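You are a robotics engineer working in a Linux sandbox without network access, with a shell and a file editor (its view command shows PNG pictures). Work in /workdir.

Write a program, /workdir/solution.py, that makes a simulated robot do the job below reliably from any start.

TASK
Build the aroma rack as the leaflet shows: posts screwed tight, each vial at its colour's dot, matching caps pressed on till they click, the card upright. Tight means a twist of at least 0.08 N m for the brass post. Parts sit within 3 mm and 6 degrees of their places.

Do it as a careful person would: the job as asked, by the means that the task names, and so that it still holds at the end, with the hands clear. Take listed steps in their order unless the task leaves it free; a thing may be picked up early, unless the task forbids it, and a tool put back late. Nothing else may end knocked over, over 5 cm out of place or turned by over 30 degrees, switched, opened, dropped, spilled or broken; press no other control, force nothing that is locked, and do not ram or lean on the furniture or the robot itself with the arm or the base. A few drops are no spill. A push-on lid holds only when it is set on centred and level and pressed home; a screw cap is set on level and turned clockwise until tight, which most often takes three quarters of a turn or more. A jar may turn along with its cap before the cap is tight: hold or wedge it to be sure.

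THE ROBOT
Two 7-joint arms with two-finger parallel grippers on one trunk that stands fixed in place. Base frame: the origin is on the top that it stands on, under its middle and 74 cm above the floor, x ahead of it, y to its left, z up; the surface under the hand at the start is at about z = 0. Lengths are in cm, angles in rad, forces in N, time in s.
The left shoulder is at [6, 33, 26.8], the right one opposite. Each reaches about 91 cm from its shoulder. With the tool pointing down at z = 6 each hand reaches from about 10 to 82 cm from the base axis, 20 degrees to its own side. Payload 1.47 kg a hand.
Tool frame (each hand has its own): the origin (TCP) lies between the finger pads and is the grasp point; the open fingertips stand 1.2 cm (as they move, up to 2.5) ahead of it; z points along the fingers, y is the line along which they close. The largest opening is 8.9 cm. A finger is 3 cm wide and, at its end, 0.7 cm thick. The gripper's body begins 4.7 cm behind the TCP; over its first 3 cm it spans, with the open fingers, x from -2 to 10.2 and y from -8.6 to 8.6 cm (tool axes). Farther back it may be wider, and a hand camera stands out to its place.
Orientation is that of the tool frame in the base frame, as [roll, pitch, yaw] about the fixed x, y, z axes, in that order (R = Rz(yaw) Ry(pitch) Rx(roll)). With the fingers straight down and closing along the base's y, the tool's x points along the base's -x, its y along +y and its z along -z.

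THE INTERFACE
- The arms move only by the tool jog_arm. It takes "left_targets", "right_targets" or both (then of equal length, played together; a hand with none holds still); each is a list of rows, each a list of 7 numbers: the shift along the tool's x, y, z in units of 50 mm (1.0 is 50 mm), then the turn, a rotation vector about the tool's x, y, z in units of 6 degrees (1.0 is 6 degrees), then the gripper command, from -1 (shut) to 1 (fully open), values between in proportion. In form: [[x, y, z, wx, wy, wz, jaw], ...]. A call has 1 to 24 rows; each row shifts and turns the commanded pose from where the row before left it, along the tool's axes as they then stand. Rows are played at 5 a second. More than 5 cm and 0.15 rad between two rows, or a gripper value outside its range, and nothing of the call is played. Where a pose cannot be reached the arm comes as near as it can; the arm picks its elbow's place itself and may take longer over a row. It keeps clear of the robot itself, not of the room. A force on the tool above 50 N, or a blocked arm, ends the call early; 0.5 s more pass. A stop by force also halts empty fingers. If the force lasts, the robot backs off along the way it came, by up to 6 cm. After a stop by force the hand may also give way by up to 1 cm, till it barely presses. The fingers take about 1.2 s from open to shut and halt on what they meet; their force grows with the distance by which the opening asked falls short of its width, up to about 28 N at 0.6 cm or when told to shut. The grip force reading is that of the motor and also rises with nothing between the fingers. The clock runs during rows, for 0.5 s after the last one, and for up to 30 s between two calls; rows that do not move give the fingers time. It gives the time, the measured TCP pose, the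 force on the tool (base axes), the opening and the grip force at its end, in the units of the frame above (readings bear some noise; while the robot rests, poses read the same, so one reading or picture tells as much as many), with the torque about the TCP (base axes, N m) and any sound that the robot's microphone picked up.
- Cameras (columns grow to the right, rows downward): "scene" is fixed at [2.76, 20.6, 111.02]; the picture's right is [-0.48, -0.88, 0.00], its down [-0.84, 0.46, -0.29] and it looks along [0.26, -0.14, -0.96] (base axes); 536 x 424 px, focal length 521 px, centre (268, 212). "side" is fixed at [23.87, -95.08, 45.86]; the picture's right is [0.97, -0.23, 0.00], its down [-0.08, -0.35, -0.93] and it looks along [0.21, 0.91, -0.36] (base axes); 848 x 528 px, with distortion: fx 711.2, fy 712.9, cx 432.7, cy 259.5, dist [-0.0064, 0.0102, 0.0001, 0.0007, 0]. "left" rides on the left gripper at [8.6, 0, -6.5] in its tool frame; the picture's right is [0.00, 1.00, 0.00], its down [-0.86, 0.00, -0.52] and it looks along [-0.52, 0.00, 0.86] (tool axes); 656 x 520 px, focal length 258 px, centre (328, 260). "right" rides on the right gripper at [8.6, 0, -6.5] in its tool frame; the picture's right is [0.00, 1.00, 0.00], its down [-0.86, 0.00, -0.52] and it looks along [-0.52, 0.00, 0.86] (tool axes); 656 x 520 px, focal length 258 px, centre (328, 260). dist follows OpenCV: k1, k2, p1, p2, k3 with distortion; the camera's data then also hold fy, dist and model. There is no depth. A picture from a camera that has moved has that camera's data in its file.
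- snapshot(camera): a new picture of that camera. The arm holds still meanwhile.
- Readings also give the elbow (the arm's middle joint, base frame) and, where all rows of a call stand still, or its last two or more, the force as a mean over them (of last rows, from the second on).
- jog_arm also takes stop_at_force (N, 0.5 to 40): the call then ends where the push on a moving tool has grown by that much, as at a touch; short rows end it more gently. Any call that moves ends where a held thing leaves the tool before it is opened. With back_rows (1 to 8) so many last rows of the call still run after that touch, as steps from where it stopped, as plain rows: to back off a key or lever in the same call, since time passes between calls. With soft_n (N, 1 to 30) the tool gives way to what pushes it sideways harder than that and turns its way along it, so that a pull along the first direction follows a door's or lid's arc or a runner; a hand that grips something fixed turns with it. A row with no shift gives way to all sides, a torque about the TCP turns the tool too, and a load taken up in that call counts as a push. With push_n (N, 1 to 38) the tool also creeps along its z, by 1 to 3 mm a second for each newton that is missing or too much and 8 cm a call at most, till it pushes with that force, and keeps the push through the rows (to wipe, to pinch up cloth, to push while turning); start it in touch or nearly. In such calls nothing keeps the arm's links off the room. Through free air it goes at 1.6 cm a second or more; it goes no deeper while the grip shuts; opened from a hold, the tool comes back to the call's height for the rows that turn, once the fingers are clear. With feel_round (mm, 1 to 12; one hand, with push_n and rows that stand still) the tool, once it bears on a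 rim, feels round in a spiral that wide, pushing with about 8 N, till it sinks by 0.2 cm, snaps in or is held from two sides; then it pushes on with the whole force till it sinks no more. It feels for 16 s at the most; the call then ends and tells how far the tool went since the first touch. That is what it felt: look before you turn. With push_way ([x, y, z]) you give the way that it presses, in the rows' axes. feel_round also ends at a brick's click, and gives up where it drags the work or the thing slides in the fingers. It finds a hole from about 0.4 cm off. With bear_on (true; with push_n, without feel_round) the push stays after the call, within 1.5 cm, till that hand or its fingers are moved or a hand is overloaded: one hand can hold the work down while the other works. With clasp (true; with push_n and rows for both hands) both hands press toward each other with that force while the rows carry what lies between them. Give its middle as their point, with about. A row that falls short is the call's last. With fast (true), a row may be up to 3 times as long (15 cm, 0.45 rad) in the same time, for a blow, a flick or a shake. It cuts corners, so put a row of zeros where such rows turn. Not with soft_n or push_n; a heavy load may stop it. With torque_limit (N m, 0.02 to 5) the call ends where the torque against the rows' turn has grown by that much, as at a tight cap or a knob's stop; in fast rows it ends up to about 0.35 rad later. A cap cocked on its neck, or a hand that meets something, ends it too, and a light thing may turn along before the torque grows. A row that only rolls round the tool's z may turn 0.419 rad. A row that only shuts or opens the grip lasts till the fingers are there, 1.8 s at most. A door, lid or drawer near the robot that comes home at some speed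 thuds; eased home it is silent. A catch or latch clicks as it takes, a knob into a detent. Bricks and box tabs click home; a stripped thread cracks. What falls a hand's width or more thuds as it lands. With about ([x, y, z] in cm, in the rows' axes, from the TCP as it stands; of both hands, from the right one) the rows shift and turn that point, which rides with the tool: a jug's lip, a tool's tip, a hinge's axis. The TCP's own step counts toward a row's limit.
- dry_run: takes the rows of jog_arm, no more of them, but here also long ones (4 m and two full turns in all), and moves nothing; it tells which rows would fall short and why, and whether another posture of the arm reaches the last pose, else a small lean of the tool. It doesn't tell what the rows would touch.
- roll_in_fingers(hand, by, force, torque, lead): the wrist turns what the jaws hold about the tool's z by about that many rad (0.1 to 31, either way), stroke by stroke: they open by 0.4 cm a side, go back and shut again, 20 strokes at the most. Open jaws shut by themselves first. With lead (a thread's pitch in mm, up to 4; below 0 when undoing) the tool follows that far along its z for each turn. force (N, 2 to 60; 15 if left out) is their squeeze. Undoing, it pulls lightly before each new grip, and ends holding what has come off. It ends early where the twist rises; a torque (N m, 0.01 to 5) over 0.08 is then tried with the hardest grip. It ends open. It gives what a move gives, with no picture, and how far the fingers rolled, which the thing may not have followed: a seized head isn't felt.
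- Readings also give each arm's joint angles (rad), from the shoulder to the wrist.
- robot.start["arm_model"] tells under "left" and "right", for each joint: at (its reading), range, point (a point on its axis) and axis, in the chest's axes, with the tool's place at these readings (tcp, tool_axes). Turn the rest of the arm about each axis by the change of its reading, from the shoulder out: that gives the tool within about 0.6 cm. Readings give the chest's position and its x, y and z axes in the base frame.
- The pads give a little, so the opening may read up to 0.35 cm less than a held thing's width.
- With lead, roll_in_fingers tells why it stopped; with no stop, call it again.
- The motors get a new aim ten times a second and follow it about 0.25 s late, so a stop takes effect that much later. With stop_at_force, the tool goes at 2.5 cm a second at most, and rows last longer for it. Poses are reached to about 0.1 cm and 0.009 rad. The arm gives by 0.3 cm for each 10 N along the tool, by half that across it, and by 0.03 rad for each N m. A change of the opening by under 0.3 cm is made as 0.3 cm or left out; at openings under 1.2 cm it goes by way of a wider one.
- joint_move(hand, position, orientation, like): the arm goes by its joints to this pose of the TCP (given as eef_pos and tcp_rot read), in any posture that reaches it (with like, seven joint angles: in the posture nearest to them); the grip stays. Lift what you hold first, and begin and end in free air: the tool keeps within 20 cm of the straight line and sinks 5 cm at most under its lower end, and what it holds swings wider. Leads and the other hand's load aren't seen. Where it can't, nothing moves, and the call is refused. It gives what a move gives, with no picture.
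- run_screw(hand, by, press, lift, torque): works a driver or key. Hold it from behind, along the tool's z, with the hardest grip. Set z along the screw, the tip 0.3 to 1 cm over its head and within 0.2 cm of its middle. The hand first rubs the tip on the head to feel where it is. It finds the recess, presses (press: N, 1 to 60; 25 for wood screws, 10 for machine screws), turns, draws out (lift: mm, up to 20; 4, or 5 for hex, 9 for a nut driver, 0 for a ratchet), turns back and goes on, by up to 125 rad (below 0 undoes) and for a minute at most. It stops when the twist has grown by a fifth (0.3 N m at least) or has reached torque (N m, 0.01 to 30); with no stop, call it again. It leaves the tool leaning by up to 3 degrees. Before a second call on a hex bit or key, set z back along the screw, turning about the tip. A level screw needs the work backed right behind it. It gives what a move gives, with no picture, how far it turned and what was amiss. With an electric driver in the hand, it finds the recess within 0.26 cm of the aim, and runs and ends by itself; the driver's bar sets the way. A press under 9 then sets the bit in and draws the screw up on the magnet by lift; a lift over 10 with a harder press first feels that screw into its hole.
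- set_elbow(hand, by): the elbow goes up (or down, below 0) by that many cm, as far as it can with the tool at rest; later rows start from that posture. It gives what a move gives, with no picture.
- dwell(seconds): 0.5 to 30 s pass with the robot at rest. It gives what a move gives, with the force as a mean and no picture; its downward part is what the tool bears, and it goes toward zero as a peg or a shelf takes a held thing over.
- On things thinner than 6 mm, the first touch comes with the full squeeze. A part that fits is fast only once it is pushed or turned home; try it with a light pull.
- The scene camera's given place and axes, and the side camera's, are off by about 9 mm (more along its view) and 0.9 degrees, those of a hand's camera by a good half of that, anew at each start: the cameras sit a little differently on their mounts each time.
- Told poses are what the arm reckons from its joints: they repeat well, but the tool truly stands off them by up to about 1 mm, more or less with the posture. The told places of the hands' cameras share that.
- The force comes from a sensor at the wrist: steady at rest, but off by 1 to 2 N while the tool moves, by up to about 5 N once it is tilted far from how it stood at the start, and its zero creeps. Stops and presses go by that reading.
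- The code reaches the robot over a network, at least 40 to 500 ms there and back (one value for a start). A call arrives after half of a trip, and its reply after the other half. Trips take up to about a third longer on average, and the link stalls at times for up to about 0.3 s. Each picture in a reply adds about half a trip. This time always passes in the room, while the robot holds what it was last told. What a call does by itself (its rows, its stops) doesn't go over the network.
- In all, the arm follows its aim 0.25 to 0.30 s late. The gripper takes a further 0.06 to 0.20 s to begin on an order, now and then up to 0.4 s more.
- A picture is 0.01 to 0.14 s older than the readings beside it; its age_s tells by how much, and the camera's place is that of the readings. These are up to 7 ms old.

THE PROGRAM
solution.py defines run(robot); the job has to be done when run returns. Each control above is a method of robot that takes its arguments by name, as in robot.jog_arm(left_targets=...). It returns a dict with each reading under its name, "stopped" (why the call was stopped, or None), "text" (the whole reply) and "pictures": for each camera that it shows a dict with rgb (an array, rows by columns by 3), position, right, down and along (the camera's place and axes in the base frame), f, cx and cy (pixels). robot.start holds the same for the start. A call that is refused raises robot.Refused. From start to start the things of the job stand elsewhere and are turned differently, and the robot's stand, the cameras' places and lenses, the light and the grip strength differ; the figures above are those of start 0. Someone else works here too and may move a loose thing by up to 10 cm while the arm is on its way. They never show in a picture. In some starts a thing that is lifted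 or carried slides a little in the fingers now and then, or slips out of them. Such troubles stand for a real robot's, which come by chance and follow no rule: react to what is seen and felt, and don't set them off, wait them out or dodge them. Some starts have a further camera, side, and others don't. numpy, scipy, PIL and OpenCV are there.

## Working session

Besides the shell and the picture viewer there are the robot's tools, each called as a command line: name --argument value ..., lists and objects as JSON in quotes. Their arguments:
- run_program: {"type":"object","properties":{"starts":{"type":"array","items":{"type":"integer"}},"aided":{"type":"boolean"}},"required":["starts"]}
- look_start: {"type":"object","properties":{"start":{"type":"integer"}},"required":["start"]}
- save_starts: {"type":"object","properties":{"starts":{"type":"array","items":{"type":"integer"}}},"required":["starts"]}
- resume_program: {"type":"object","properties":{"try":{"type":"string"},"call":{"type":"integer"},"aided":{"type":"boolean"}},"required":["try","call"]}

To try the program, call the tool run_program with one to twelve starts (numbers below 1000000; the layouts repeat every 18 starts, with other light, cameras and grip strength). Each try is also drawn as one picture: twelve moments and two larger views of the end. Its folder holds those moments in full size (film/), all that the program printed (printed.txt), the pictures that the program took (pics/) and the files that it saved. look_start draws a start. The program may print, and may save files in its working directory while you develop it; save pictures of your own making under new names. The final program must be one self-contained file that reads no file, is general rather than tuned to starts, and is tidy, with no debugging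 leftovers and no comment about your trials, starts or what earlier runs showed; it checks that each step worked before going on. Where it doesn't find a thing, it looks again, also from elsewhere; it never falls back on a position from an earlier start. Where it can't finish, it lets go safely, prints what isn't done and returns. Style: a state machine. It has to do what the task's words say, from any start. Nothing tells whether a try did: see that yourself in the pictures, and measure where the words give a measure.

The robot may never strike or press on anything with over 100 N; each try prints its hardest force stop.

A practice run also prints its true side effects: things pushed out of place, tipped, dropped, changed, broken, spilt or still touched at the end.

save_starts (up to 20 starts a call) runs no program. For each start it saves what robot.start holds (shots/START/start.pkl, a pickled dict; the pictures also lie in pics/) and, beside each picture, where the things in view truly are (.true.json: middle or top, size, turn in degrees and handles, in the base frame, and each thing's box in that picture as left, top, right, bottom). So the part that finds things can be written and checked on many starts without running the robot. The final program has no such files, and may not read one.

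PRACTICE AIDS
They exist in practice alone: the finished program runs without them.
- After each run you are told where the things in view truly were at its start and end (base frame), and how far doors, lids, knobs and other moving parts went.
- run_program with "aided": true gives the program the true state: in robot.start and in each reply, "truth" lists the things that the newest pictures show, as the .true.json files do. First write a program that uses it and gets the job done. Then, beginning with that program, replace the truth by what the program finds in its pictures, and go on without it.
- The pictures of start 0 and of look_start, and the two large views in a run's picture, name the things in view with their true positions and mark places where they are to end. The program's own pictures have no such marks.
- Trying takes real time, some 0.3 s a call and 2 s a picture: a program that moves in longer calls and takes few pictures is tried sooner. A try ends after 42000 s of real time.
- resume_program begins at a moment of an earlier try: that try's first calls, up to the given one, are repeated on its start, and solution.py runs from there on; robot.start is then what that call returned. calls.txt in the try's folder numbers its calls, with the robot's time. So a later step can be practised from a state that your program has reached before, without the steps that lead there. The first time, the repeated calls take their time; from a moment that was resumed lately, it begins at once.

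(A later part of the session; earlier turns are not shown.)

```bash
cd /workdir; cat src/a_head.py src/b_arm.py src/c_world.py
```

```text
"""Builds the aroma rack: base, posts, rail, vials, caps and card, in the leaflet's order.

Lengths are in cm, angles in rad, forces in N.  A pose is a 4 x 4 matrix in the base frame.
"""
import itertools
import math
from collections import Counter, namedtuple

import cv2
import numpy as np
from scipy.optimize import linear_sum_assignment
from scipy.spatial.transform import Rotation

HANDS = ("left", "right")
OTHER = {"left": "right", "right": "left"}
EX, EY, EZ = np.eye(3)
DEG = math.pi / 180


# ---------------------------------------------------------------------------------------------
# Geometry
# ---------------------------------------------------------------------------------------------

def turn(vector):
    return Rotation.from_rotvec(vector).as_matrix()


def turn_vector(matrix):
    return Rotation.from_matrix(matrix).as_rotvec()


def pose(position=(0, 0, 0), rotation=None):
    result = np.eye(4)
    result[:3, 3] = position
    if rotation is not None:
        result[:3, :3] = rotation
    return result


def flat_pose(x, y, z, yaw=0.0):
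    return pose((x, y, z), turn(EZ * yaw))


def inverse(frame):
    return pose(-frame[:3, :3].T @ frame[:3, 3], frame[:3, :3].T)


def apply(frame, points):
    return np.asarray(points, float) @ frame[:3, :3].T + frame[:3, 3]


def shifted(frame, shift):
    result = np.array(frame)
    result[..., :3, 3] += shift
    return result


def twist(step):
    """The pose of a small step given as shift and rotation vector."""
    return pose(step[:3], turn(step[3:]))


def unit(vector):
    vector = np.asarray(vector, float)
    return vector / np.maximum(np.linalg.norm(vector, axis=-1, keepdims=True), 1e-9)


def length(vector):
    return float(np.linalg.norm(vector))


def wrap(angle):
    return (angle + math.pi) % (2 * math.pi) - math.pi


def heading(vector):
    return math.atan2(vector[1], vector[0])


def level(angle):
    return np.array([math.cos(angle), math.sin(angle), 0.0])


def angle_between(a, b):
    return math.acos(np.clip(unit(a) @ unit(b), -1, 1))


def align(a, b):
    """The shortest rotation that takes direction a to direction b."""
    axis = np.cross(a, b)
    if length(axis) < 1e-9:
        axis = np.cross(a, EX if abs(unit(a)[0]) < 0.9 else EY)
    return turn(unit(axis) * angle_between(a, b))


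def axis_pose(position, axis):
    return pose(position, align(EZ, axis))


def tilt(frame):
    return angle_between(frame[:3, 2], EZ)


def is_lying(frame):
    return abs(frame[2, 2]) < 0.7


def tool_down(yaw, pitch=0.0, roll=0.0):
    """Fingers down, camera toward yaw; pitch > 0 lowers the camera, roll leans over a finger."""
    return turn(EZ * yaw) @ np.diag([1.0, -1.0, -1.0]) @ turn(-EY * pitch) @ turn(EX * roll)


def gap(a, b):
    """Distance and angle between two poses."""
    return length(a[:3, 3] - b[:3, 3]), length(turn_vector(a[:3, :3].T @ b[:3, :3]))


def between(a, b, share):
    step = turn_vector(a[:3, :3].T @ b[:3, :3]) * share
    return pose(a[:3, 3] + (b[:3, 3] - a[:3, 3]) * share, a[:3, :3] @ turn(step))


# ---------------------------------------------------------------------------------------------
# The robot's body: kinematics and covering spheres
# ---------------------------------------------------------------------------------------------

OPEN = 8.9
# Spheres of the right arm's links with all joints at zero, from its foot: link, x, y, z, radius.
# The left arm is its mirror image.
LINK_SPHERES = np.array([
    (1, 0, 0.5, 20, 4.9), (1, 0, 1.0, 26.8, 5.4), (2, 0, 5.0, 26.8, 5.2),
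    (2, 0, 9.3, 26.3, 5.2), (2, 0, 9.3, 32.5, 4.8), (2, 0, 9.0, 38.5, 5.0), (2, 0, 4.5, 38.5, 4.9),
    (2, 0, 0, 39, 4.9), (2, 0, 0, 45, 4.7), (3, 1.5, -0.5, 50.5, 4.8), (3, 5.25, 0, 56.1, 5.0),
    (4, 5.25, -4.5, 56.1, 4.8), (4, 5.25, -9, 56.1, 4.8), (4, 1.5, -9, 61, 4.5),
    (4, -2.5, -8.5, 66, 4.6), (4, -2.5, -4.5, 66.5, 4.5), (4, -2.5, 0, 67, 4.6),
    (4, -2.5, 0, 72.5, 4.3), (5, -2.5, -0.5, 77.5, 4.4), (5, -2.5, -5, 81.5, 3.6),
    (5, -2.5, -8.5, 85.5, 3.4), (5, -2.5, -8.5, 90.3, 4.2), (6, -2.5, -4, 90.3, 4.2),
    (6, -2.5, 0.5, 90.3, 4.3), (6, -6.5, 0, 89.5, 4.2), (6, -10.1, 0, 88.5, 4.4),
    (6, -10.1, 0, 94, 4.2), (6, -10.1, 0, 97.5, 4.2)], float)
FOOT_RADIUS, COLUMN_RADIUS = 6.4, 4.9


def reach_of_tips(opening):
    """How far the fingertips stand ahead of the TCP: they swing on 5.5 cm links."""
    return math.sqrt(5.5 ** 2 - (opening / 2 - 0.89) ** 2) - 3.01


def hand_spheres(opening):
    """Spheres (x, y, z, radius) that cover gripper and camera in the tool frame."""
    tip, pad = reach_of_tips(opening), opening / 2
    finger = [(x, pad + 0.32, tip - back, 0.33) for x in np.linspace(-1.2, 1.2, 5)
              for back in (0.33, 0.8, 1.3)]
    finger += [(x, pad + y, tip - 0.05, 0.05) for x in (-1.45, 1.45) for y in (0.05, 0.6)]
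    finger += [(x, pad + 1.1, tip - 1.65, 0.15) for x in (-1.4, -0.5, 0.5, 1.4)]
    finger += [(x, pad + 0.62, tip - back, 0.65) for x in (-0.95, 0, 0.95) for back in (2.1, 3, 3.9)]
    finger += [(0, pad + 1.3, tip - 5.2, 1.4), (0, pad + 2.9, tip - 6.3, 1.2),
               (0, pad + 3.9, tip - 7.2, 1.1)]
    spheres = finger + [(x, -y, z, r) for x, y, z, r in finger]
    spheres += [(x, y, -6.1, 1.5) for x in (-1.2, 1.2) for y in (-3.7, -1.25, 1.25, 3.7)]
    spheres += [(0, y, z, 3.7) for y in (-1.7, 1.7) for z in (-9.5, -13)]
    spheres += [(8.8, y, -6.9, 1.9) for y in (-0.6, 0.6)] + [(6.6, 0, -8.4, 1.0), (4.6, 0, -9.8, 1.0)]
    return np.array(spheres)


class Arm:
    """Kinematics of one arm; every method takes a batch of postures or poses."""

    def __init__(self, model, chest):
        self.zero = np.array(model["at"], float)
        self.low, self.high = np.array(model["range"], float).T
        self.point = np.array(model["point"], float) + chest
        self.axis = unit(model["axis"])
        axes = Rotation.from_matrix(np.array(model["tool_axes"], float).T).as_matrix()
        self.tcp = pose(np.array(model["tcp"], float) + chest, axes)
        self.cross = np.array([np.cross(axis, -np.eye(3)) for axis in self.axis])
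        links = self.links(np.zeros((1, 7)))[0]
        self.point = np.array([apply(f, p) for f, p in zip(links, self.point)])
        self.axis = np.array([f[:3, :3] @ a for f, a in zip(links, self.axis)])
        self.cross = np.array([np.cross(axis, -np.eye(3)) for axis in self.axis])
        self.tcp, self.zero = links[7] @ self.tcp, np.zeros(7)
        self.foot = self.point[0] * (1, 1, 0)
        self.sense = float(np.sign(self.axis[0, 2]))
        self.wrist_sense = float(np.sign(self.axis[6] @ self.tcp[:3, 2]))
        self.link_of = LINK_SPHERES[:, 0].astype(int)
        self.centres = LINK_SPHERES[:, 1:4] * (1, self.sense, 1) + self.foot

    def links(self, postures):
        """How each link has moved from the zero posture, the fixed foot first."""
        angles = (np.asarray(postures, float) - self.zero)[..., None, None]
        turns = np.eye(3) + np.sin(angles) * self.cross + (1 - np.cos(angles)) * (self.cross @ self.cross)
        steps = np.zeros(turns.shape[:2] + (4, 4))
        steps[..., :3, :3], steps[..., 3, 3] = turns, 1
        steps[..., :3, 3] = self.point - (turns @ self.point[:, :, None])[..., 0]
        frames = [np.broadcast_to(np.eye(4), steps[:, 0].shape)]
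        for joint in range(7):
            frames.append(frames[-1] @ steps[:, joint])
        return np.stack(frames, 1)

    def tool(self, postures):
        return self.links(postures)[:, 7] @ self.tcp

    def spheres(self, postures):
        """The links' spheres (x, y, z, radius) in the base frame."""
        frames = self.links(postures)[:, self.link_of]
        centres = (frames[..., :3, :3] @ self.centres[:, :, None])[..., 0] + frames[..., :3, 3]
        radii = np.broadcast_to(LINK_SPHERES[:, 4:], centres.shape[:2] + (1,))
        return np.concatenate([centres, radii], -1)

    def guess(self, targets):
        """Elbow-up postures that point the arm at the targets with the wrist rolled to suit."""
        wrists = targets[:, :3, 3] - 22 * targets[:, :3, 2] - self.foot
        bearing = np.arctan2(wrists[:, 1], wrists[:, 0])
        postures = np.tile([0, -0.2, 0, 2.2, 0, 1.1, 0], (len(targets), 1))
        postures[:, 0] = bearing * self.sense
        upright = self.tool(postures)
        step = np.swapaxes(upright[:, :3, :3], 1, 2) @ targets[:, :3, :3]
        roll = np.arctan2(step[:, 1, 0] - step[:, 0, 1], step[:, 0, 0] + step[:, 1, 1])
        postures[:, 6] = roll * self.wrist_sense
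        return np.clip(postures, self.low + 0.1, self.high - 0.1)

    def solve(self, targets, seeds, rounds=30, margin=0.06, settle=0.0):
        """Damped least squares from the seeds; gives the postures and which of them arrived."""
        postures = np.array(np.broadcast_to(seeds, (len(targets), 7)), float)
        low, high = self.low + margin, self.high - margin
        for count in range(rounds + 1):
            frames = self.links(postures)
            tools = frames[:, 7] @ self.tcp
            spin = Rotation.from_matrix(targets[:, :3, :3] @ np.swapaxes(tools[:, :3, :3], 1, 2))
            error = np.hstack([(targets[:, :3, 3] - tools[:, :3, 3]) / 30, spin.as_rotvec()])
            size = np.linalg.norm(error, axis=1)
            if count == rounds or (size.max() < 2e-4 and not settle):
                return postures, size < 3e-3
            axes = (frames[:, :7, :3, :3] @ self.axis[:, :, None])[..., 0]
            points = (frames[:, :7, :3, :3] @ self.point[:, :, None])[..., 0] + frames[:, :7, :3, 3]
            levers = np.cross(axes, tools[:, None, :3, 3] - points) / 30
            jacobian = np.concatenate([levers, axes], -1)
            push = (jacobian @ error[:, :, None])[..., 0]
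            jacobian *= ~(((postures <= low) & (push < 0)) | ((postures >= high) & (push > 0)))[..., None]
            normal = np.swapaxes(jacobian, 1, 2) @ jacobian
            normal += (1e-4 + 0.05 * size ** 2)[:, None, None] * np.eye(6)
            drift = np.zeros_like(postures)
            if count < rounds - 5:
                drift[:, 2] = -settle * postures[:, 2]
            error -= (drift[:, None] @ jacobian)[:, 0]
            step = drift + (jacobian @ np.linalg.solve(normal, error[:, :, None]))[..., 0]
            step /= np.maximum(1, np.abs(step).max(1, keepdims=True) / 0.5)
            postures = np.clip(postures + step, low, high)


# ---------------------------------------------------------------------------------------------
# The kit, the work board and the room
# ---------------------------------------------------------------------------------------------
# A part's frame has its origin in the middle of its foot and z up; x runs along the base (toward
# the card slot), the rail and the card.

BOARD = np.array([32.0, 80.0, 0.9])
BOARD_TOP = BOARD[2]
BOARD_CUPS = [(-2.5, 25), (-5.5, 32), (4.5, 25), (-12.5, 32), (1.5, 32)]
BOARD_RINGS = [(-10.4, 25), (-10.4, -25)]
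BOARD_CARD_STAND = (9.5, -28)
CUP_RADIUS, CUP_HEIGHT, RING_RADIUS, RING_HEIGHT = 1.72, 2.2, 1.33, 1.0
CARD_STAND = np.array([1.5, 6.0, 1.2])

BASE = np.array([38.0, 7.8, 2.2])
RAIL = np.array([28.0, 4.0, 0.9])
CARD = np.array([7.0, 0.3, 9.0])
HOLES = 4.4 * np.arange(-2, 3)
HOLE_RADIUS, PIN_HOLE_RADIUS, PIN_HOLE_X = 1.275, 0.42, 12.6
ROW_X, ROW_Y, DOT_Y, DOT_Z = -4.0, 0.3, -2.81, 2.265
DOT_RADIUS, DOT_RIM_RADIUS, POCKET_DEPTH = 0.65, 0.87, 1.4
STUD_RADIUS, STUD_HEIGHT = 0.3, 1.0
SLOT_X, HOLDER, SLOT = 14.38, np.array([7.96, 1.18, 1.18]), np.array([7.3, 0.34])
POST_RADIUS, POST_SHOULDER, PIN_RADIUS, PIN_TOP, POST_LENGTH = 0.79, 4.2, 0.385, 5.2, 5.6
VIAL_RADIUS, BAND, STOPPER_RADIUS, STOPPER, VIAL_LENGTH = 1.21, (6.28, 8.48), 0.96, (8.65, 9.6), 9.7
CAP_RADIUS, CAP_RIM, CAP_HEIGHT, CAP_SEAT = 1.33, 1.74, 1.85, 8.3
HEIGHTS = {"base": BASE[2], "rail": RAIL[2], "card": CARD[2], "post": POST_LENGTH, "vial": VIAL_LENGTH,
           "cap": CAP_HEIGHT}
COLOURS = ("red", "yellow", "green", "purple", "black")


class Solid:
    """A box, or a cylinder about its z, given by its middle's pose and its half sizes."""

    def __init__(self, frame, half, is_round=False):
        self.frame, self.half, self.is_round = frame, np.array(half, float), is_round
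        self.extent = np.abs(frame[:3, :3]) @ self.half

    def moved(self, frame):
        return Solid(frame @ self.frame, self.half, self.is_round)

    def distance(self, points):
        local = (points - self.frame[:3, 3]) @ self.frame[:3, :3]
        if self.is_round:
            beyond = np.stack([np.hypot(local[..., 0], local[..., 1]), np.abs(local[..., 2])], -1)
            beyond -= self.half[1:]
        else:
            beyond = np.abs(local) - self.half
        return np.linalg.norm(np.maximum(beyond, 0), axis=-1) + np.minimum(beyond.max(-1), 0)

    def hides(self, points, eye, slack=0.04):
        """Which of the points lie behind the solid as seen from the eye."""
        start = (points - self.frame[:3, 3]) @ self.frame[:3, :3]
        way = (eye - self.frame[:3, 3]) @ self.frame[:3, :3] - start + 1e-9
        half = self.half - slack
        a, b = (-half - start) / way, (half - start) / way
        enter, leave = np.minimum(a, b), np.maximum(a, b)
        if self.is_round:
            square = (way[:, :2] ** 2).sum(1)
            nearest = -(start * way)[:, :2].sum(1) / square
            chord = (half[0] ** 2 - (start[:, :2] ** 2).sum(1)) / square + nearest ** 2
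            chord = np.sign(chord) * np.sqrt(np.abs(chord))
            enter[:, 0], leave[:, 0] = nearest - chord, nearest + chord
        return np.maximum(enter.max(1), 0) < np.minimum(leave.min(1), 1)


def box(size, x=0.0, y=0.0, z=0.0):
    return Solid(pose((x, y, z + size[2] / 2)), np.array(size) / 2)


def cylinder(radius, height, x=0.0, y=0.0, z=0.0):
    return Solid(pose((x, y, z + height / 2)), (radius, radius, height / 2), True)


def clearance(solids, spheres, limit=6.0):
    """The least gap between the solids and each set of spheres, at most the limit."""
    points, radii = spheres[..., :3].reshape(-1, 3), spheres[..., 3].ravel()
    gaps = np.full(len(points), limit)
    pad = radii + limit
    low, high = points.min(0) - pad.max(), points.max(0) + pad.max()
    for solid in solids:
        middle = solid.frame[:3, 3]
        if (middle + solid.extent < low).any() or (middle - solid.extent > high).any():
            continue
        near = np.flatnonzero(points[:, 2] - pad < middle[2] + solid.extent[2])
        for axis in (1, 0):
            near = near[np.abs(points[near, axis] - middle[axis]) < pad[near] + solid.extent[axis]]
        gaps[near] = np.minimum(gaps[near], solid.distance(points[near]) - radii[near])
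    return gaps.reshape(spheres.shape[:-1]).min(-1)


def place_spheres(frames, spheres):
    """The spheres as they stand in each of the frames."""
    centres = np.swapaxes(frames[..., :3, :3] @ spheres[:, :3].T, -1, -2) + frames[..., None, :3, 3]
    return np.concatenate([centres, np.broadcast_to(spheres[:, 3:], centres.shape[:-1] + (1,))], -1)


def sphere_grid(xs, ys, zs, radius):
    return np.array([point + (radius,) for point in itertools.product(xs, ys, zs)], float)


SHAPES = {
    "base": [box(BASE), box(HOLDER, SLOT_X, ROW_Y, BASE[2])] + [
        cylinder(STUD_RADIUS, STUD_HEIGHT, ROW_X + x, ROW_Y, BASE[2]) for x in (-PIN_HOLE_X, PIN_HOLE_X)],
    "rail": [box(RAIL)],
    "card": [box(CARD)],
    "post": [cylinder(POST_RADIUS, POST_SHOULDER), cylinder(PIN_RADIUS, POST_LENGTH)],
    "vial": [cylinder(VIAL_RADIUS, BAND[1]), cylinder(STOPPER_RADIUS, STOPPER[1])],
    "cap": [cylinder(CAP_RADIUS, CAP_RIM)]}
COVERS = {
    "base": sphere_grid(np.linspace(-18.5, 18.5, 32), (-3.4, 0, 3.4), (0.6, 1.6), 0.6),
    "rail": sphere_grid(np.linspace(-13.6, 13.6, 30), (-1.55, 1.55), (0.45,), 0.45),
    "card": sphere_grid(np.linspace(-3.3, 3.3, 7), (0,), np.linspace(0.2, 8.8, 6), 0.2),
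    "post": sphere_grid((0,), (0,), np.linspace(0.8, 4.8, 6), POST_RADIUS),
    "vial": sphere_grid((0,), (0,), np.linspace(1.2, 8.5, 8), VIAL_RADIUS),
    "cap": np.array([tuple(0.45 * level(a))[:2] + (0.92, 0.92) for a in np.arange(6) * 60 * DEG])}
MAST = [cylinder(5.2, 5.5), cylinder(4.2, 10), box((20, 6.4, 3.8), -2.5, 0, 9.4),
        Solid(axis_pose((-8.4, 0, 40), (-13.8, 0, 56)), (2.5, 2.5, 30), True),
        box((24, 22, 40), -12, 0, 68)]


class Part:
    """One part of the kit; pose is None while its place is unknown."""

    def __init__(self, kind, colour=None, number=None):
        self.kind, self.colour, self.pose = kind, colour, None
        self.name = " ".join(str(word) for word in (colour, kind, number) if word)
        self.last = self.seat = None
        self.done = self.doubted = False

    def solids(self):
        return [] if self.pose is None else [solid.moved(self.pose) for solid in SHAPES[self.kind]]


class World:
    """What is known about the places of the parts, the board and the room around it."""

    def __init__(self):
        self.board, self.least_y, self.frame = None, -13.0, list(MAST)
        self.base, self.rail, self.card = Part("base"), Part("rail"), Part("card")
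        self.posts = [Part("post", number=number) for number in (1, 2)]
        self.vials = [Part("vial", colour) for colour in COLOURS]
        self.caps = [Part("cap", colour) for colour in COLOURS]
        self.parts = [self.base, *self.posts, self.rail, *self.vials, *self.caps, self.card]
        self.dots = None

    def set_base(self, frame):
        """Places the base and every part that is seated on it."""
        self.base.pose = frame
        for part in self.parts:
            if part.seat is not None:
                part.pose = None if frame is None else frame @ part.seat

    def place(self, part, frame):
        if part is self.base:
            self.set_base(frame)
        part.pose, part.doubted = frame, False

    def free_seats(self, part):
        """Where the part may go, as poses on the base."""
        if part.kind == "post":
            seats = [flat_pose(ROW_X + x, ROW_Y, BASE[2]) for x in (-PIN_HOLE_X, PIN_HOLE_X)]
            return [seat for seat in seats if not any(np.array_equal(post.seat, seat) for post in self.posts)]
        if part.kind == "rail":
            return [flat_pose(ROW_X, ROW_Y, BASE[2] + POST_SHOULDER)]
        if part.kind == "card":
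            return [flat_pose(SLOT_X, ROW_Y, BASE[2])]
        height = BASE[2] - POCKET_DEPTH + (CAP_SEAT if part.kind == "cap" else 0)
        return [flat_pose(ROW_X + HOLES[self.dots.index(part.colour)], ROW_Y, height)]

    def on_board(self, points, inset=0.0):
        local = apply(inverse(self.board), points)
        return (np.abs(local[..., :2]) < BOARD[:2] / 2 - inset).all(-1)

    def floor(self, points):
        """The height of what bears a thing at these places: the board or the table."""
        return np.where(self.on_board(points), BOARD_TOP, 0.0)

    def ground(self):
        table = [box((400, 400, 20), z=-20)]
        return table + ([box((44, 100, 12), 32, -3)] if self.board is None else [box(BOARD).moved(self.board)])

    def holders(self):
        if self.board is None:
            return []
        solids = [cylinder(CUP_RADIUS, CUP_HEIGHT, x, y, BOARD_TOP) for x, y in BOARD_CUPS]
        solids += [cylinder(RING_RADIUS, RING_HEIGHT, x, y, BOARD_TOP) for x, y in BOARD_RINGS]
        solids.append(box(CARD_STAND, *BOARD_CARD_STAND, BOARD_TOP))
        return [solid.moved(self.board) for solid in solids]

    def room(self):
        """Walls, sill and leaflet around the board, or around all its likely places while unseen."""
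        slope = turn(EY * math.atan2(14.6, 26.5))
        leaflet = Solid(pose(np.array([24.7, -38.5, 13.25]) + slope @ (4, 0, 0), slope), (4.2, 22, 15.6))
        solids = [box((200, 20, 200), 0, 72), box((20, 300, 200), 49), box((12, 150, 6), 39, -49, 30),
                  leaflet, box((16, 44, 12), 32, -38.5)]
        boards = [flat_pose(29, y, 0) for y in (self.least_y, 9)] if self.board is None else [self.board]
        return [solid.moved(board) for board in boards for solid in solids]

    def things(self, without=()):
        return self.holders() + [s for part in self.parts if part not in without for s in part.solids()]
```

```bash
cd /workdir; cat src/d_plan.py src/e_body.py
```

```text
# ---------------------------------------------------------------------------------------------
# Planning
# ---------------------------------------------------------------------------------------------

PARKED = np.array([1.6, 0.2, -1.7, 0.7, 0.0, 1.7, 0.0])
SINGULAR = 0.15
POSTURE_STYLES = ((0, 0, 0), (0.9, -0.8, 0), (-0.9, 0.8, 0), (0, 0, 1.3), (0, 0, -1.3))


class Trouble(Exception):
    """A step did not go as planned; the state machine decides what to do about it."""


class NoWay(Trouble):
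    """An arm cannot get where it should; it has not moved against anything."""


class Lost(Trouble):
    """A part is not where it was thought to be."""

    def __init__(self, part, why):
        super().__init__(f"the {part.name} {why}")
        self.part = part


class Hopeless(Trouble):
    """Trying again would not help."""


class Planner:
    """Finds postures and ways that keep an arm, its hand and its load clear of everything."""

    def __init__(self, start, world):
        chest = np.array(start["chest position"], float)
        self.arms = {hand: Arm(start["arm_model"][hand], chest) for hand in HANDS}
        self.world, self.flanges = world, []
        for arm in self.arms.values():
            x, y, _ = arm.foot
            self.flanges.append(cylinder(FOOT_RADIUS + 0.1, 1.4, x, y))
            world.frame += [cylinder(COLUMN_RADIUS, 20, x, y), box((6, 6.4, 5), x - 6.8, y, 1.2)]
        self.random = np.random.default_rng(0)
        posture, arm = np.array([start["left_joint angles"]], float), self.arms["left"]
        spheres = np.vstack([arm.spheres(posture)[0], place_spheres(arm.tool(posture)[0], hand_spheres(OPEN))])
        world.least_y = max(world.least_y, (spheres[:, 1] + spheres[:, 3]).max() - 58.9)

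    def hand_gaps(self, tools, opening, without=()):
        """The hand's gaps to the ground and to everything else that stands still."""
        spheres = place_spheres(tools, hand_spheres(opening))
        others = np.minimum(clearance(self.world.things(without) + self.flanges, spheres, 2.0),
                            clearance(self.world.frame + self.world.room(), spheres, 3.0) - 0.7)
        return clearance(self.world.ground(), spheres, 2.0), others

    def arm_gap(self, hand, postures, opening, other=PARKED):
        """What is left of the margins between the arm and the robot, the room and the things."""
        arm, other_arm = self.arms[hand], self.arms[OTHER[hand]]
        links = arm.spheres(postures)
        gripper = hand_spheres(opening)
        gripper = np.vstack([gripper[gripper[:, 3] > 0.6], (0, 0, 1, 1.8)])
        far = np.concatenate([links[:, arm.link_of >= 5], place_spheres(arm.tool(postures), gripper)], 1)
        moving = np.concatenate([links[:, (arm.link_of > 1) & (arm.link_of < 5)], far], 1)
        opposite = np.vstack([other_arm.spheres(other[None])[0],
                              apply(other_arm.tool(other[None])[0], [(3, 0, -5)]).ravel().tolist() + [10]])

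        def least(a, b):
            apart = np.linalg.norm(a[:, :, None, :3] - b[:, None, :, :3], axis=-1)
            return (apart - a[:, :, None, 3] - b[:, None, :, 3]).min((1, 2))

        return np.min([
            clearance(self.world.room(), moving) - 1.5,
            clearance(self.world.ground() + self.world.things(), links[:, arm.link_of >= 3]) - 1.5,
            clearance(self.world.frame, far) - 1.0, clearance(MAST, moving) - 1.5,
            least(far, links[:, arm.link_of <= 2]) - 1.0, least(moving, opposite[None]) - 1.5], 0)

    def postures(self, hand, ways, opening):
        """Follows each way (a row of tool poses) with the arm: the first posture and its cost."""
        arm = self.arms[hand]
        best, costs = np.zeros((len(ways), 7)), np.full(len(ways), np.inf)
        for style in POSTURE_STYLES:
            todo = np.flatnonzero(costs > 1.0)
            if not len(todo):
                break
            seeds = arm.guess(ways[todo, 0])
            seeds[:, [0, 2, 4]] += style
            first, good = arm.solve(ways[todo, 0], seeds, 24, 0.14, 0.0 if any(style) else 0.3)
            chain = [first]
            for step in range(1, ways.shape[1]):
                posture, arrived = arm.solve(ways[todo, step], chain[-1], 8, 0.03)
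                good &= arrived & (np.abs(posture - chain[-1]).max(1) < 0.6)
                chain.append(posture)
            if not good.any():
                continue
            todo, chain = todo[good], np.stack(chain, 1)[good]
            free = self.arm_gap(hand, chain.reshape(-1, 7), opening).reshape(len(todo), -1).min(1)
            slack = np.minimum(chain - arm.low, arm.high - chain).min(1)
            cost = (3 * np.maximum(0, 0.25 - slack).sum(1) + 2 * np.maximum(0, 0.6 - slack[:, 6])
                    + 0.3 * np.abs(chain[:, 0, 2]) + 0.15 * np.abs(chain[:, 0, 4])
                    + 2 * np.maximum(0, 0.25 - np.abs(chain[:, :, 5]).min(1)) + 0.3 * np.maximum(0, 3 - free))
            cost[free < 0] = np.inf
            better = cost < costs[todo]
            best[todo[better]], costs[todo[better]] = chain[better, 0], cost[better]
        return best, costs

    def travel_gap(self, hand, postures, opening, load, other):
        """What is left of the wider margins that hold while the arm travels."""
        spheres, without = hand_spheres(opening), ()
        if load is not None:
            part, in_hand = load
            spheres, without = np.vstack([spheres, place_spheres(in_hand, COVERS[part.kind])]), (part,)
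        spheres = place_spheres(self.arms[hand].tool(postures), spheres)
        solids = self.world.ground() + self.world.things(without) + self.world.frame + self.world.room()
        return np.minimum(clearance(solids, spheres, 3.0) - 2.5,
                          self.arm_gap(hand, postures, opening, other) - 1.5)

    def is_free(self, hand, a, b, *state):
        """Whether a straight joint move keeps the margins, or loses no more of them than its ends."""
        shares = np.linspace(0, 1, 3 + int(np.abs(b - a).max() / 0.04))
        line = a + shares[:, None] * (b - a)
        rough = self.travel_gap(hand, np.vstack([a, b, line[3::6]]), *state)
        needed = max(min(*rough[:2], 0) - 0.3, -2.4)
        return rough.min() > needed and self.travel_gap(hand, line, *state).min() > needed

    def route(self, hand, start, goal, *state):
        """Postures to pass on straight joint moves from start to goal."""
        arm, nodes, checked = self.arms[hand], [start, goal], {}

        def is_free(leg):
            if leg not in checked:
                checked[leg] = self.is_free(hand, nodes[leg[0]], nodes[leg[1]], *state)
            return checked[leg]

        def span(a, b):
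            return np.abs((nodes[a] - nodes[b]) * (1, 1, 1, 1, 0.7, 0.7, 0.4)).max() + 0.5

        if is_free((0, 1)):
            return self.split(hand, nodes)
        ends = np.array(nodes)
        least = min(self.travel_gap(hand, ends, *state).min(), 0)
        for attempt in range(6):
            if attempt == 0:
                tools = np.array([shifted(tool, shift) for tool in arm.tool(ends) for shift in (
                    6 * EZ, 14 * EZ, 12 * EZ + 10 * EX, 10 * unit(tool[:3, 3] - arm.foot) + 5 * EZ)])
                extra = arm.solve(tools, np.repeat(ends, 4, 0), 10, 0.15)[0]
            else:
                extra = start + self.random.random((16, 1)) * (goal - start)
                extra += self.random.normal(0, 0.1 + 0.15 * attempt, extra.shape)
                extra[::2, 2] = 0.5 - extra[::2, 0]
                extra = np.clip(extra, arm.low + 0.2, arm.high - 0.2)
            good = self.travel_gap(hand, extra, *state) > max(least, -2.0 if attempt == 0 else -0.6) - 0.05
            nodes += list(extra[good & (np.abs(extra[:, [1, 5]]).min(1) > SINGULAR)])
            vias = [via for count in (1, 2) for via in itertools.permutations(range(2, len(nodes)), count)]
            for chain in sorted([(0, *via, 1) for via in vias], key=lambda c: sum(map(span, c, c[1:]))):
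                legs = sorted(zip(chain, chain[1:]), key=min)
                if all(checked.get(leg, True) for leg in legs) and all(map(is_free, legs)):
                    return self.split(hand, [nodes[index] for index in chain])
        raise NoWay(f"the {hand} arm has no free way")

    def split(self, hand, postures):
        """Halves each leg until the tool keeps close to a straight line on it."""
        result = []
        for a, b in zip(postures, postures[1:]):
            shares = np.linspace(0, 1, 13)[:, None]
            places = self.arms[hand].tool(a + shares * (b - a))[:, :3, 3]
            off_line = np.linalg.norm(places - places[0] - shares * (places[-1] - places[0]), axis=1).max()
            sinking = min(places[0, 2], places[-1, 2]) - places[:, 2].min()
            middles = a + shares[[6, 5, 7, 4, 8]] * (b - a)
            middle = middles[np.argmax(np.minimum(np.abs(middles[:, 1]), SINGULAR))]
            result += self.split(hand, [a, middle, b]) if off_line > 16 or sinking > 3.5 else [b]
        return result


# ---------------------------------------------------------------------------------------------
# Moving
# ---------------------------------------------------------------------------------------------

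ROW_SHIFT, ROW_TURN, ROW_TIME, CALL_ROWS = 5.0, 6 * DEG, 0.2, 24


class Body:
    """The robot's controls in terms of poses, with its readings and what each hand holds."""

    def __init__(self, robot, planner):
        self.robot, self.planner = robot, planner
        self.reading = robot.start
        self.aim = {hand: self.tool(hand) for hand in HANDS}
        self.jaw = {hand: OPEN for hand in HANDS}
        self.load = {hand: None for hand in HANDS}
        self.retreat = {hand: None for hand in HANDS}

    def tool(self, hand):
        rotation = Rotation.from_euler("xyz", self.reading[hand + "_tcp_rot"]).as_matrix()
        return pose(self.reading[hand + "_eef_pos"], rotation)

    def posture(self, hand):
        return np.array(self.reading[hand + "_joint angles"], float)

    def opening(self, hand):
        return self.reading[hand + "_gripper_width"]

    def force(self, hand):
        return np.array(self.reading.get(hand + "_mean force", self.reading[hand + "_contact_force"]), float)

    def call(self, control, **arguments):
        try:
            self.reading = getattr(self.robot, control)(**arguments)
        except self.robot.Refused as refusal:
            raise NoWay(f"{control} was refused: {refusal}") from None
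        return self.reading

    def rest(self, seconds=0.5):
        self.call("dwell", seconds=seconds)

    def take_aim(self, hand):
        """Takes the measured pose for the commanded one; right for a hand that nothing pushes."""
        self.aim[hand] = self.tool(hand)

    def row(self, hand, start, end):
        step = inverse(start) @ end
        jaw = float(np.clip(2 * self.jaw[hand] / OPEN - 1, -1, 1))
        return [*(step[:3, 3] / ROW_SHIFT).tolist(), *(turn_vector(step[:3, :3]) / ROW_TURN).tolist(), jaw]

    def still_rows(self, hand, count):
        return [self.row(hand, np.eye(4), np.eye(4))] * count

    def move(self, hand, *targets, speed=12.0, settle=1, **options):
        """Straight lines through the targets; tells whether they were all played."""
        poses = [self.aim[hand]]
        for target in targets:
            start = poses[-1]
            distance, angle = gap(start, target)
            count = max(1, math.ceil(distance / (speed * ROW_TIME)), math.ceil(angle / min(0.14, speed / 60)))
            poses += [between(start, target, (step + 1) / count) for step in range(count)]
        rows = [self.row(hand, a, b) for a, b in zip(poses, poses[1:])] + self.still_rows(hand, settle)
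        for first in range(0, len(rows), CALL_ROWS):
            reply = self.call("jog_arm", **{hand + "_targets": rows[first:first + CALL_ROWS]}, **options)
            if reply["stopped"] or "out of reach" in reply["text"]:
                self.take_aim(hand)
                return False
        self.aim[hand] = poses[-1]
        return True

    def go(self, hand, *targets, **options):
        """A move through free air, which has to arrive."""
        if not self.move(hand, *targets, **options):
            raise Trouble(f"the {hand} hand was stopped: {self.reading['stopped'] or 'out of reach'}")
        distance, angle = gap(self.tool(hand), self.aim[hand])
        if distance > 0.25 or angle > 0.02:
            self.take_aim(hand)

    def settle_on(self, hand, target, point=(0, 0, 0), within=0.035):
        """Corrects the tool until a point that rides with it is where the target pose puts it."""
        for _ in range(3):
            error = apply(target, point) - apply(self.tool(hand), point)
            if length(error) < within:
                break
            self.move(hand, shifted(self.aim[hand], error))

    def can_move(self, hand, *targets):
        """Asks the robot whether it would reach these poses, one after the other."""
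        poses = [self.aim[hand], *targets]
        rows = [self.row(hand, a, b) for a, b in zip(poses, poses[1:])]
        return "fall short" not in self.robot.dry_run(**{hand + "_targets": rows})["text"]

    def set_jaw(self, hand, opening):
        self.jaw[hand] = opening
        self.call("jog_arm", **{hand + "_targets": self.still_rows(hand, 2)})
        return self.opening(hand)

    def back_off(self, hand):
        """Rises straight up to where the hand began its way down among the things."""
        top, self.retreat[hand] = self.retreat[hand], None
        if top is not None:
            self.go(hand, shifted(self.aim[hand], max(0.0, top[2, 3] - self.aim[hand][2, 3]) * EZ), speed=8)

    def travel(self, hand, goal, target=None):
        """Brings the arm into the goal posture by joint moves, each checked from where it starts."""
        planner, route = self.planner, []
        self.back_off(hand)
        state = max(self.opening(hand), 1.0), self.load[hand], self.posture(OTHER[hand])
        for _ in range(12):
            if not route or not planner.is_free(hand, self.posture(hand), route[0], *state):
                route = planner.route(hand, self.posture(hand), goal, *state)
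            posture = route.pop(0)
            tool = planner.arms[hand].tool(posture[None])[0] if route or target is None else target
            angles = Rotation.from_matrix(tool[:3, :3]).as_euler("xyz")
            reply = self.call("joint_move", hand=hand, position=tool[:3, 3].tolist(),
                              orientation=angles.tolist(), like=posture.tolist())
            self.aim[hand] = tool
            if reply["stopped"] or gap(self.tool(hand), tool)[0] > 0.5:
                self.take_aim(hand)
                raise Trouble(f"the {hand} arm was stopped: {reply['stopped']}")
            if not route:
                return
        raise NoWay(f"the {hand} arm does not get into its posture")

    def is_parked(self, hand):
        return self.tool(hand)[2, 3] > 55

    def park(self, hand):
        if not self.is_parked(hand):
            self.travel(hand, PARKED)

    def reach(self, hand, target, posture):
        """Parks the other arm and brings the tool to the target in the given posture."""
        self.park(OTHER[hand])
        self.travel(hand, posture, target)
```

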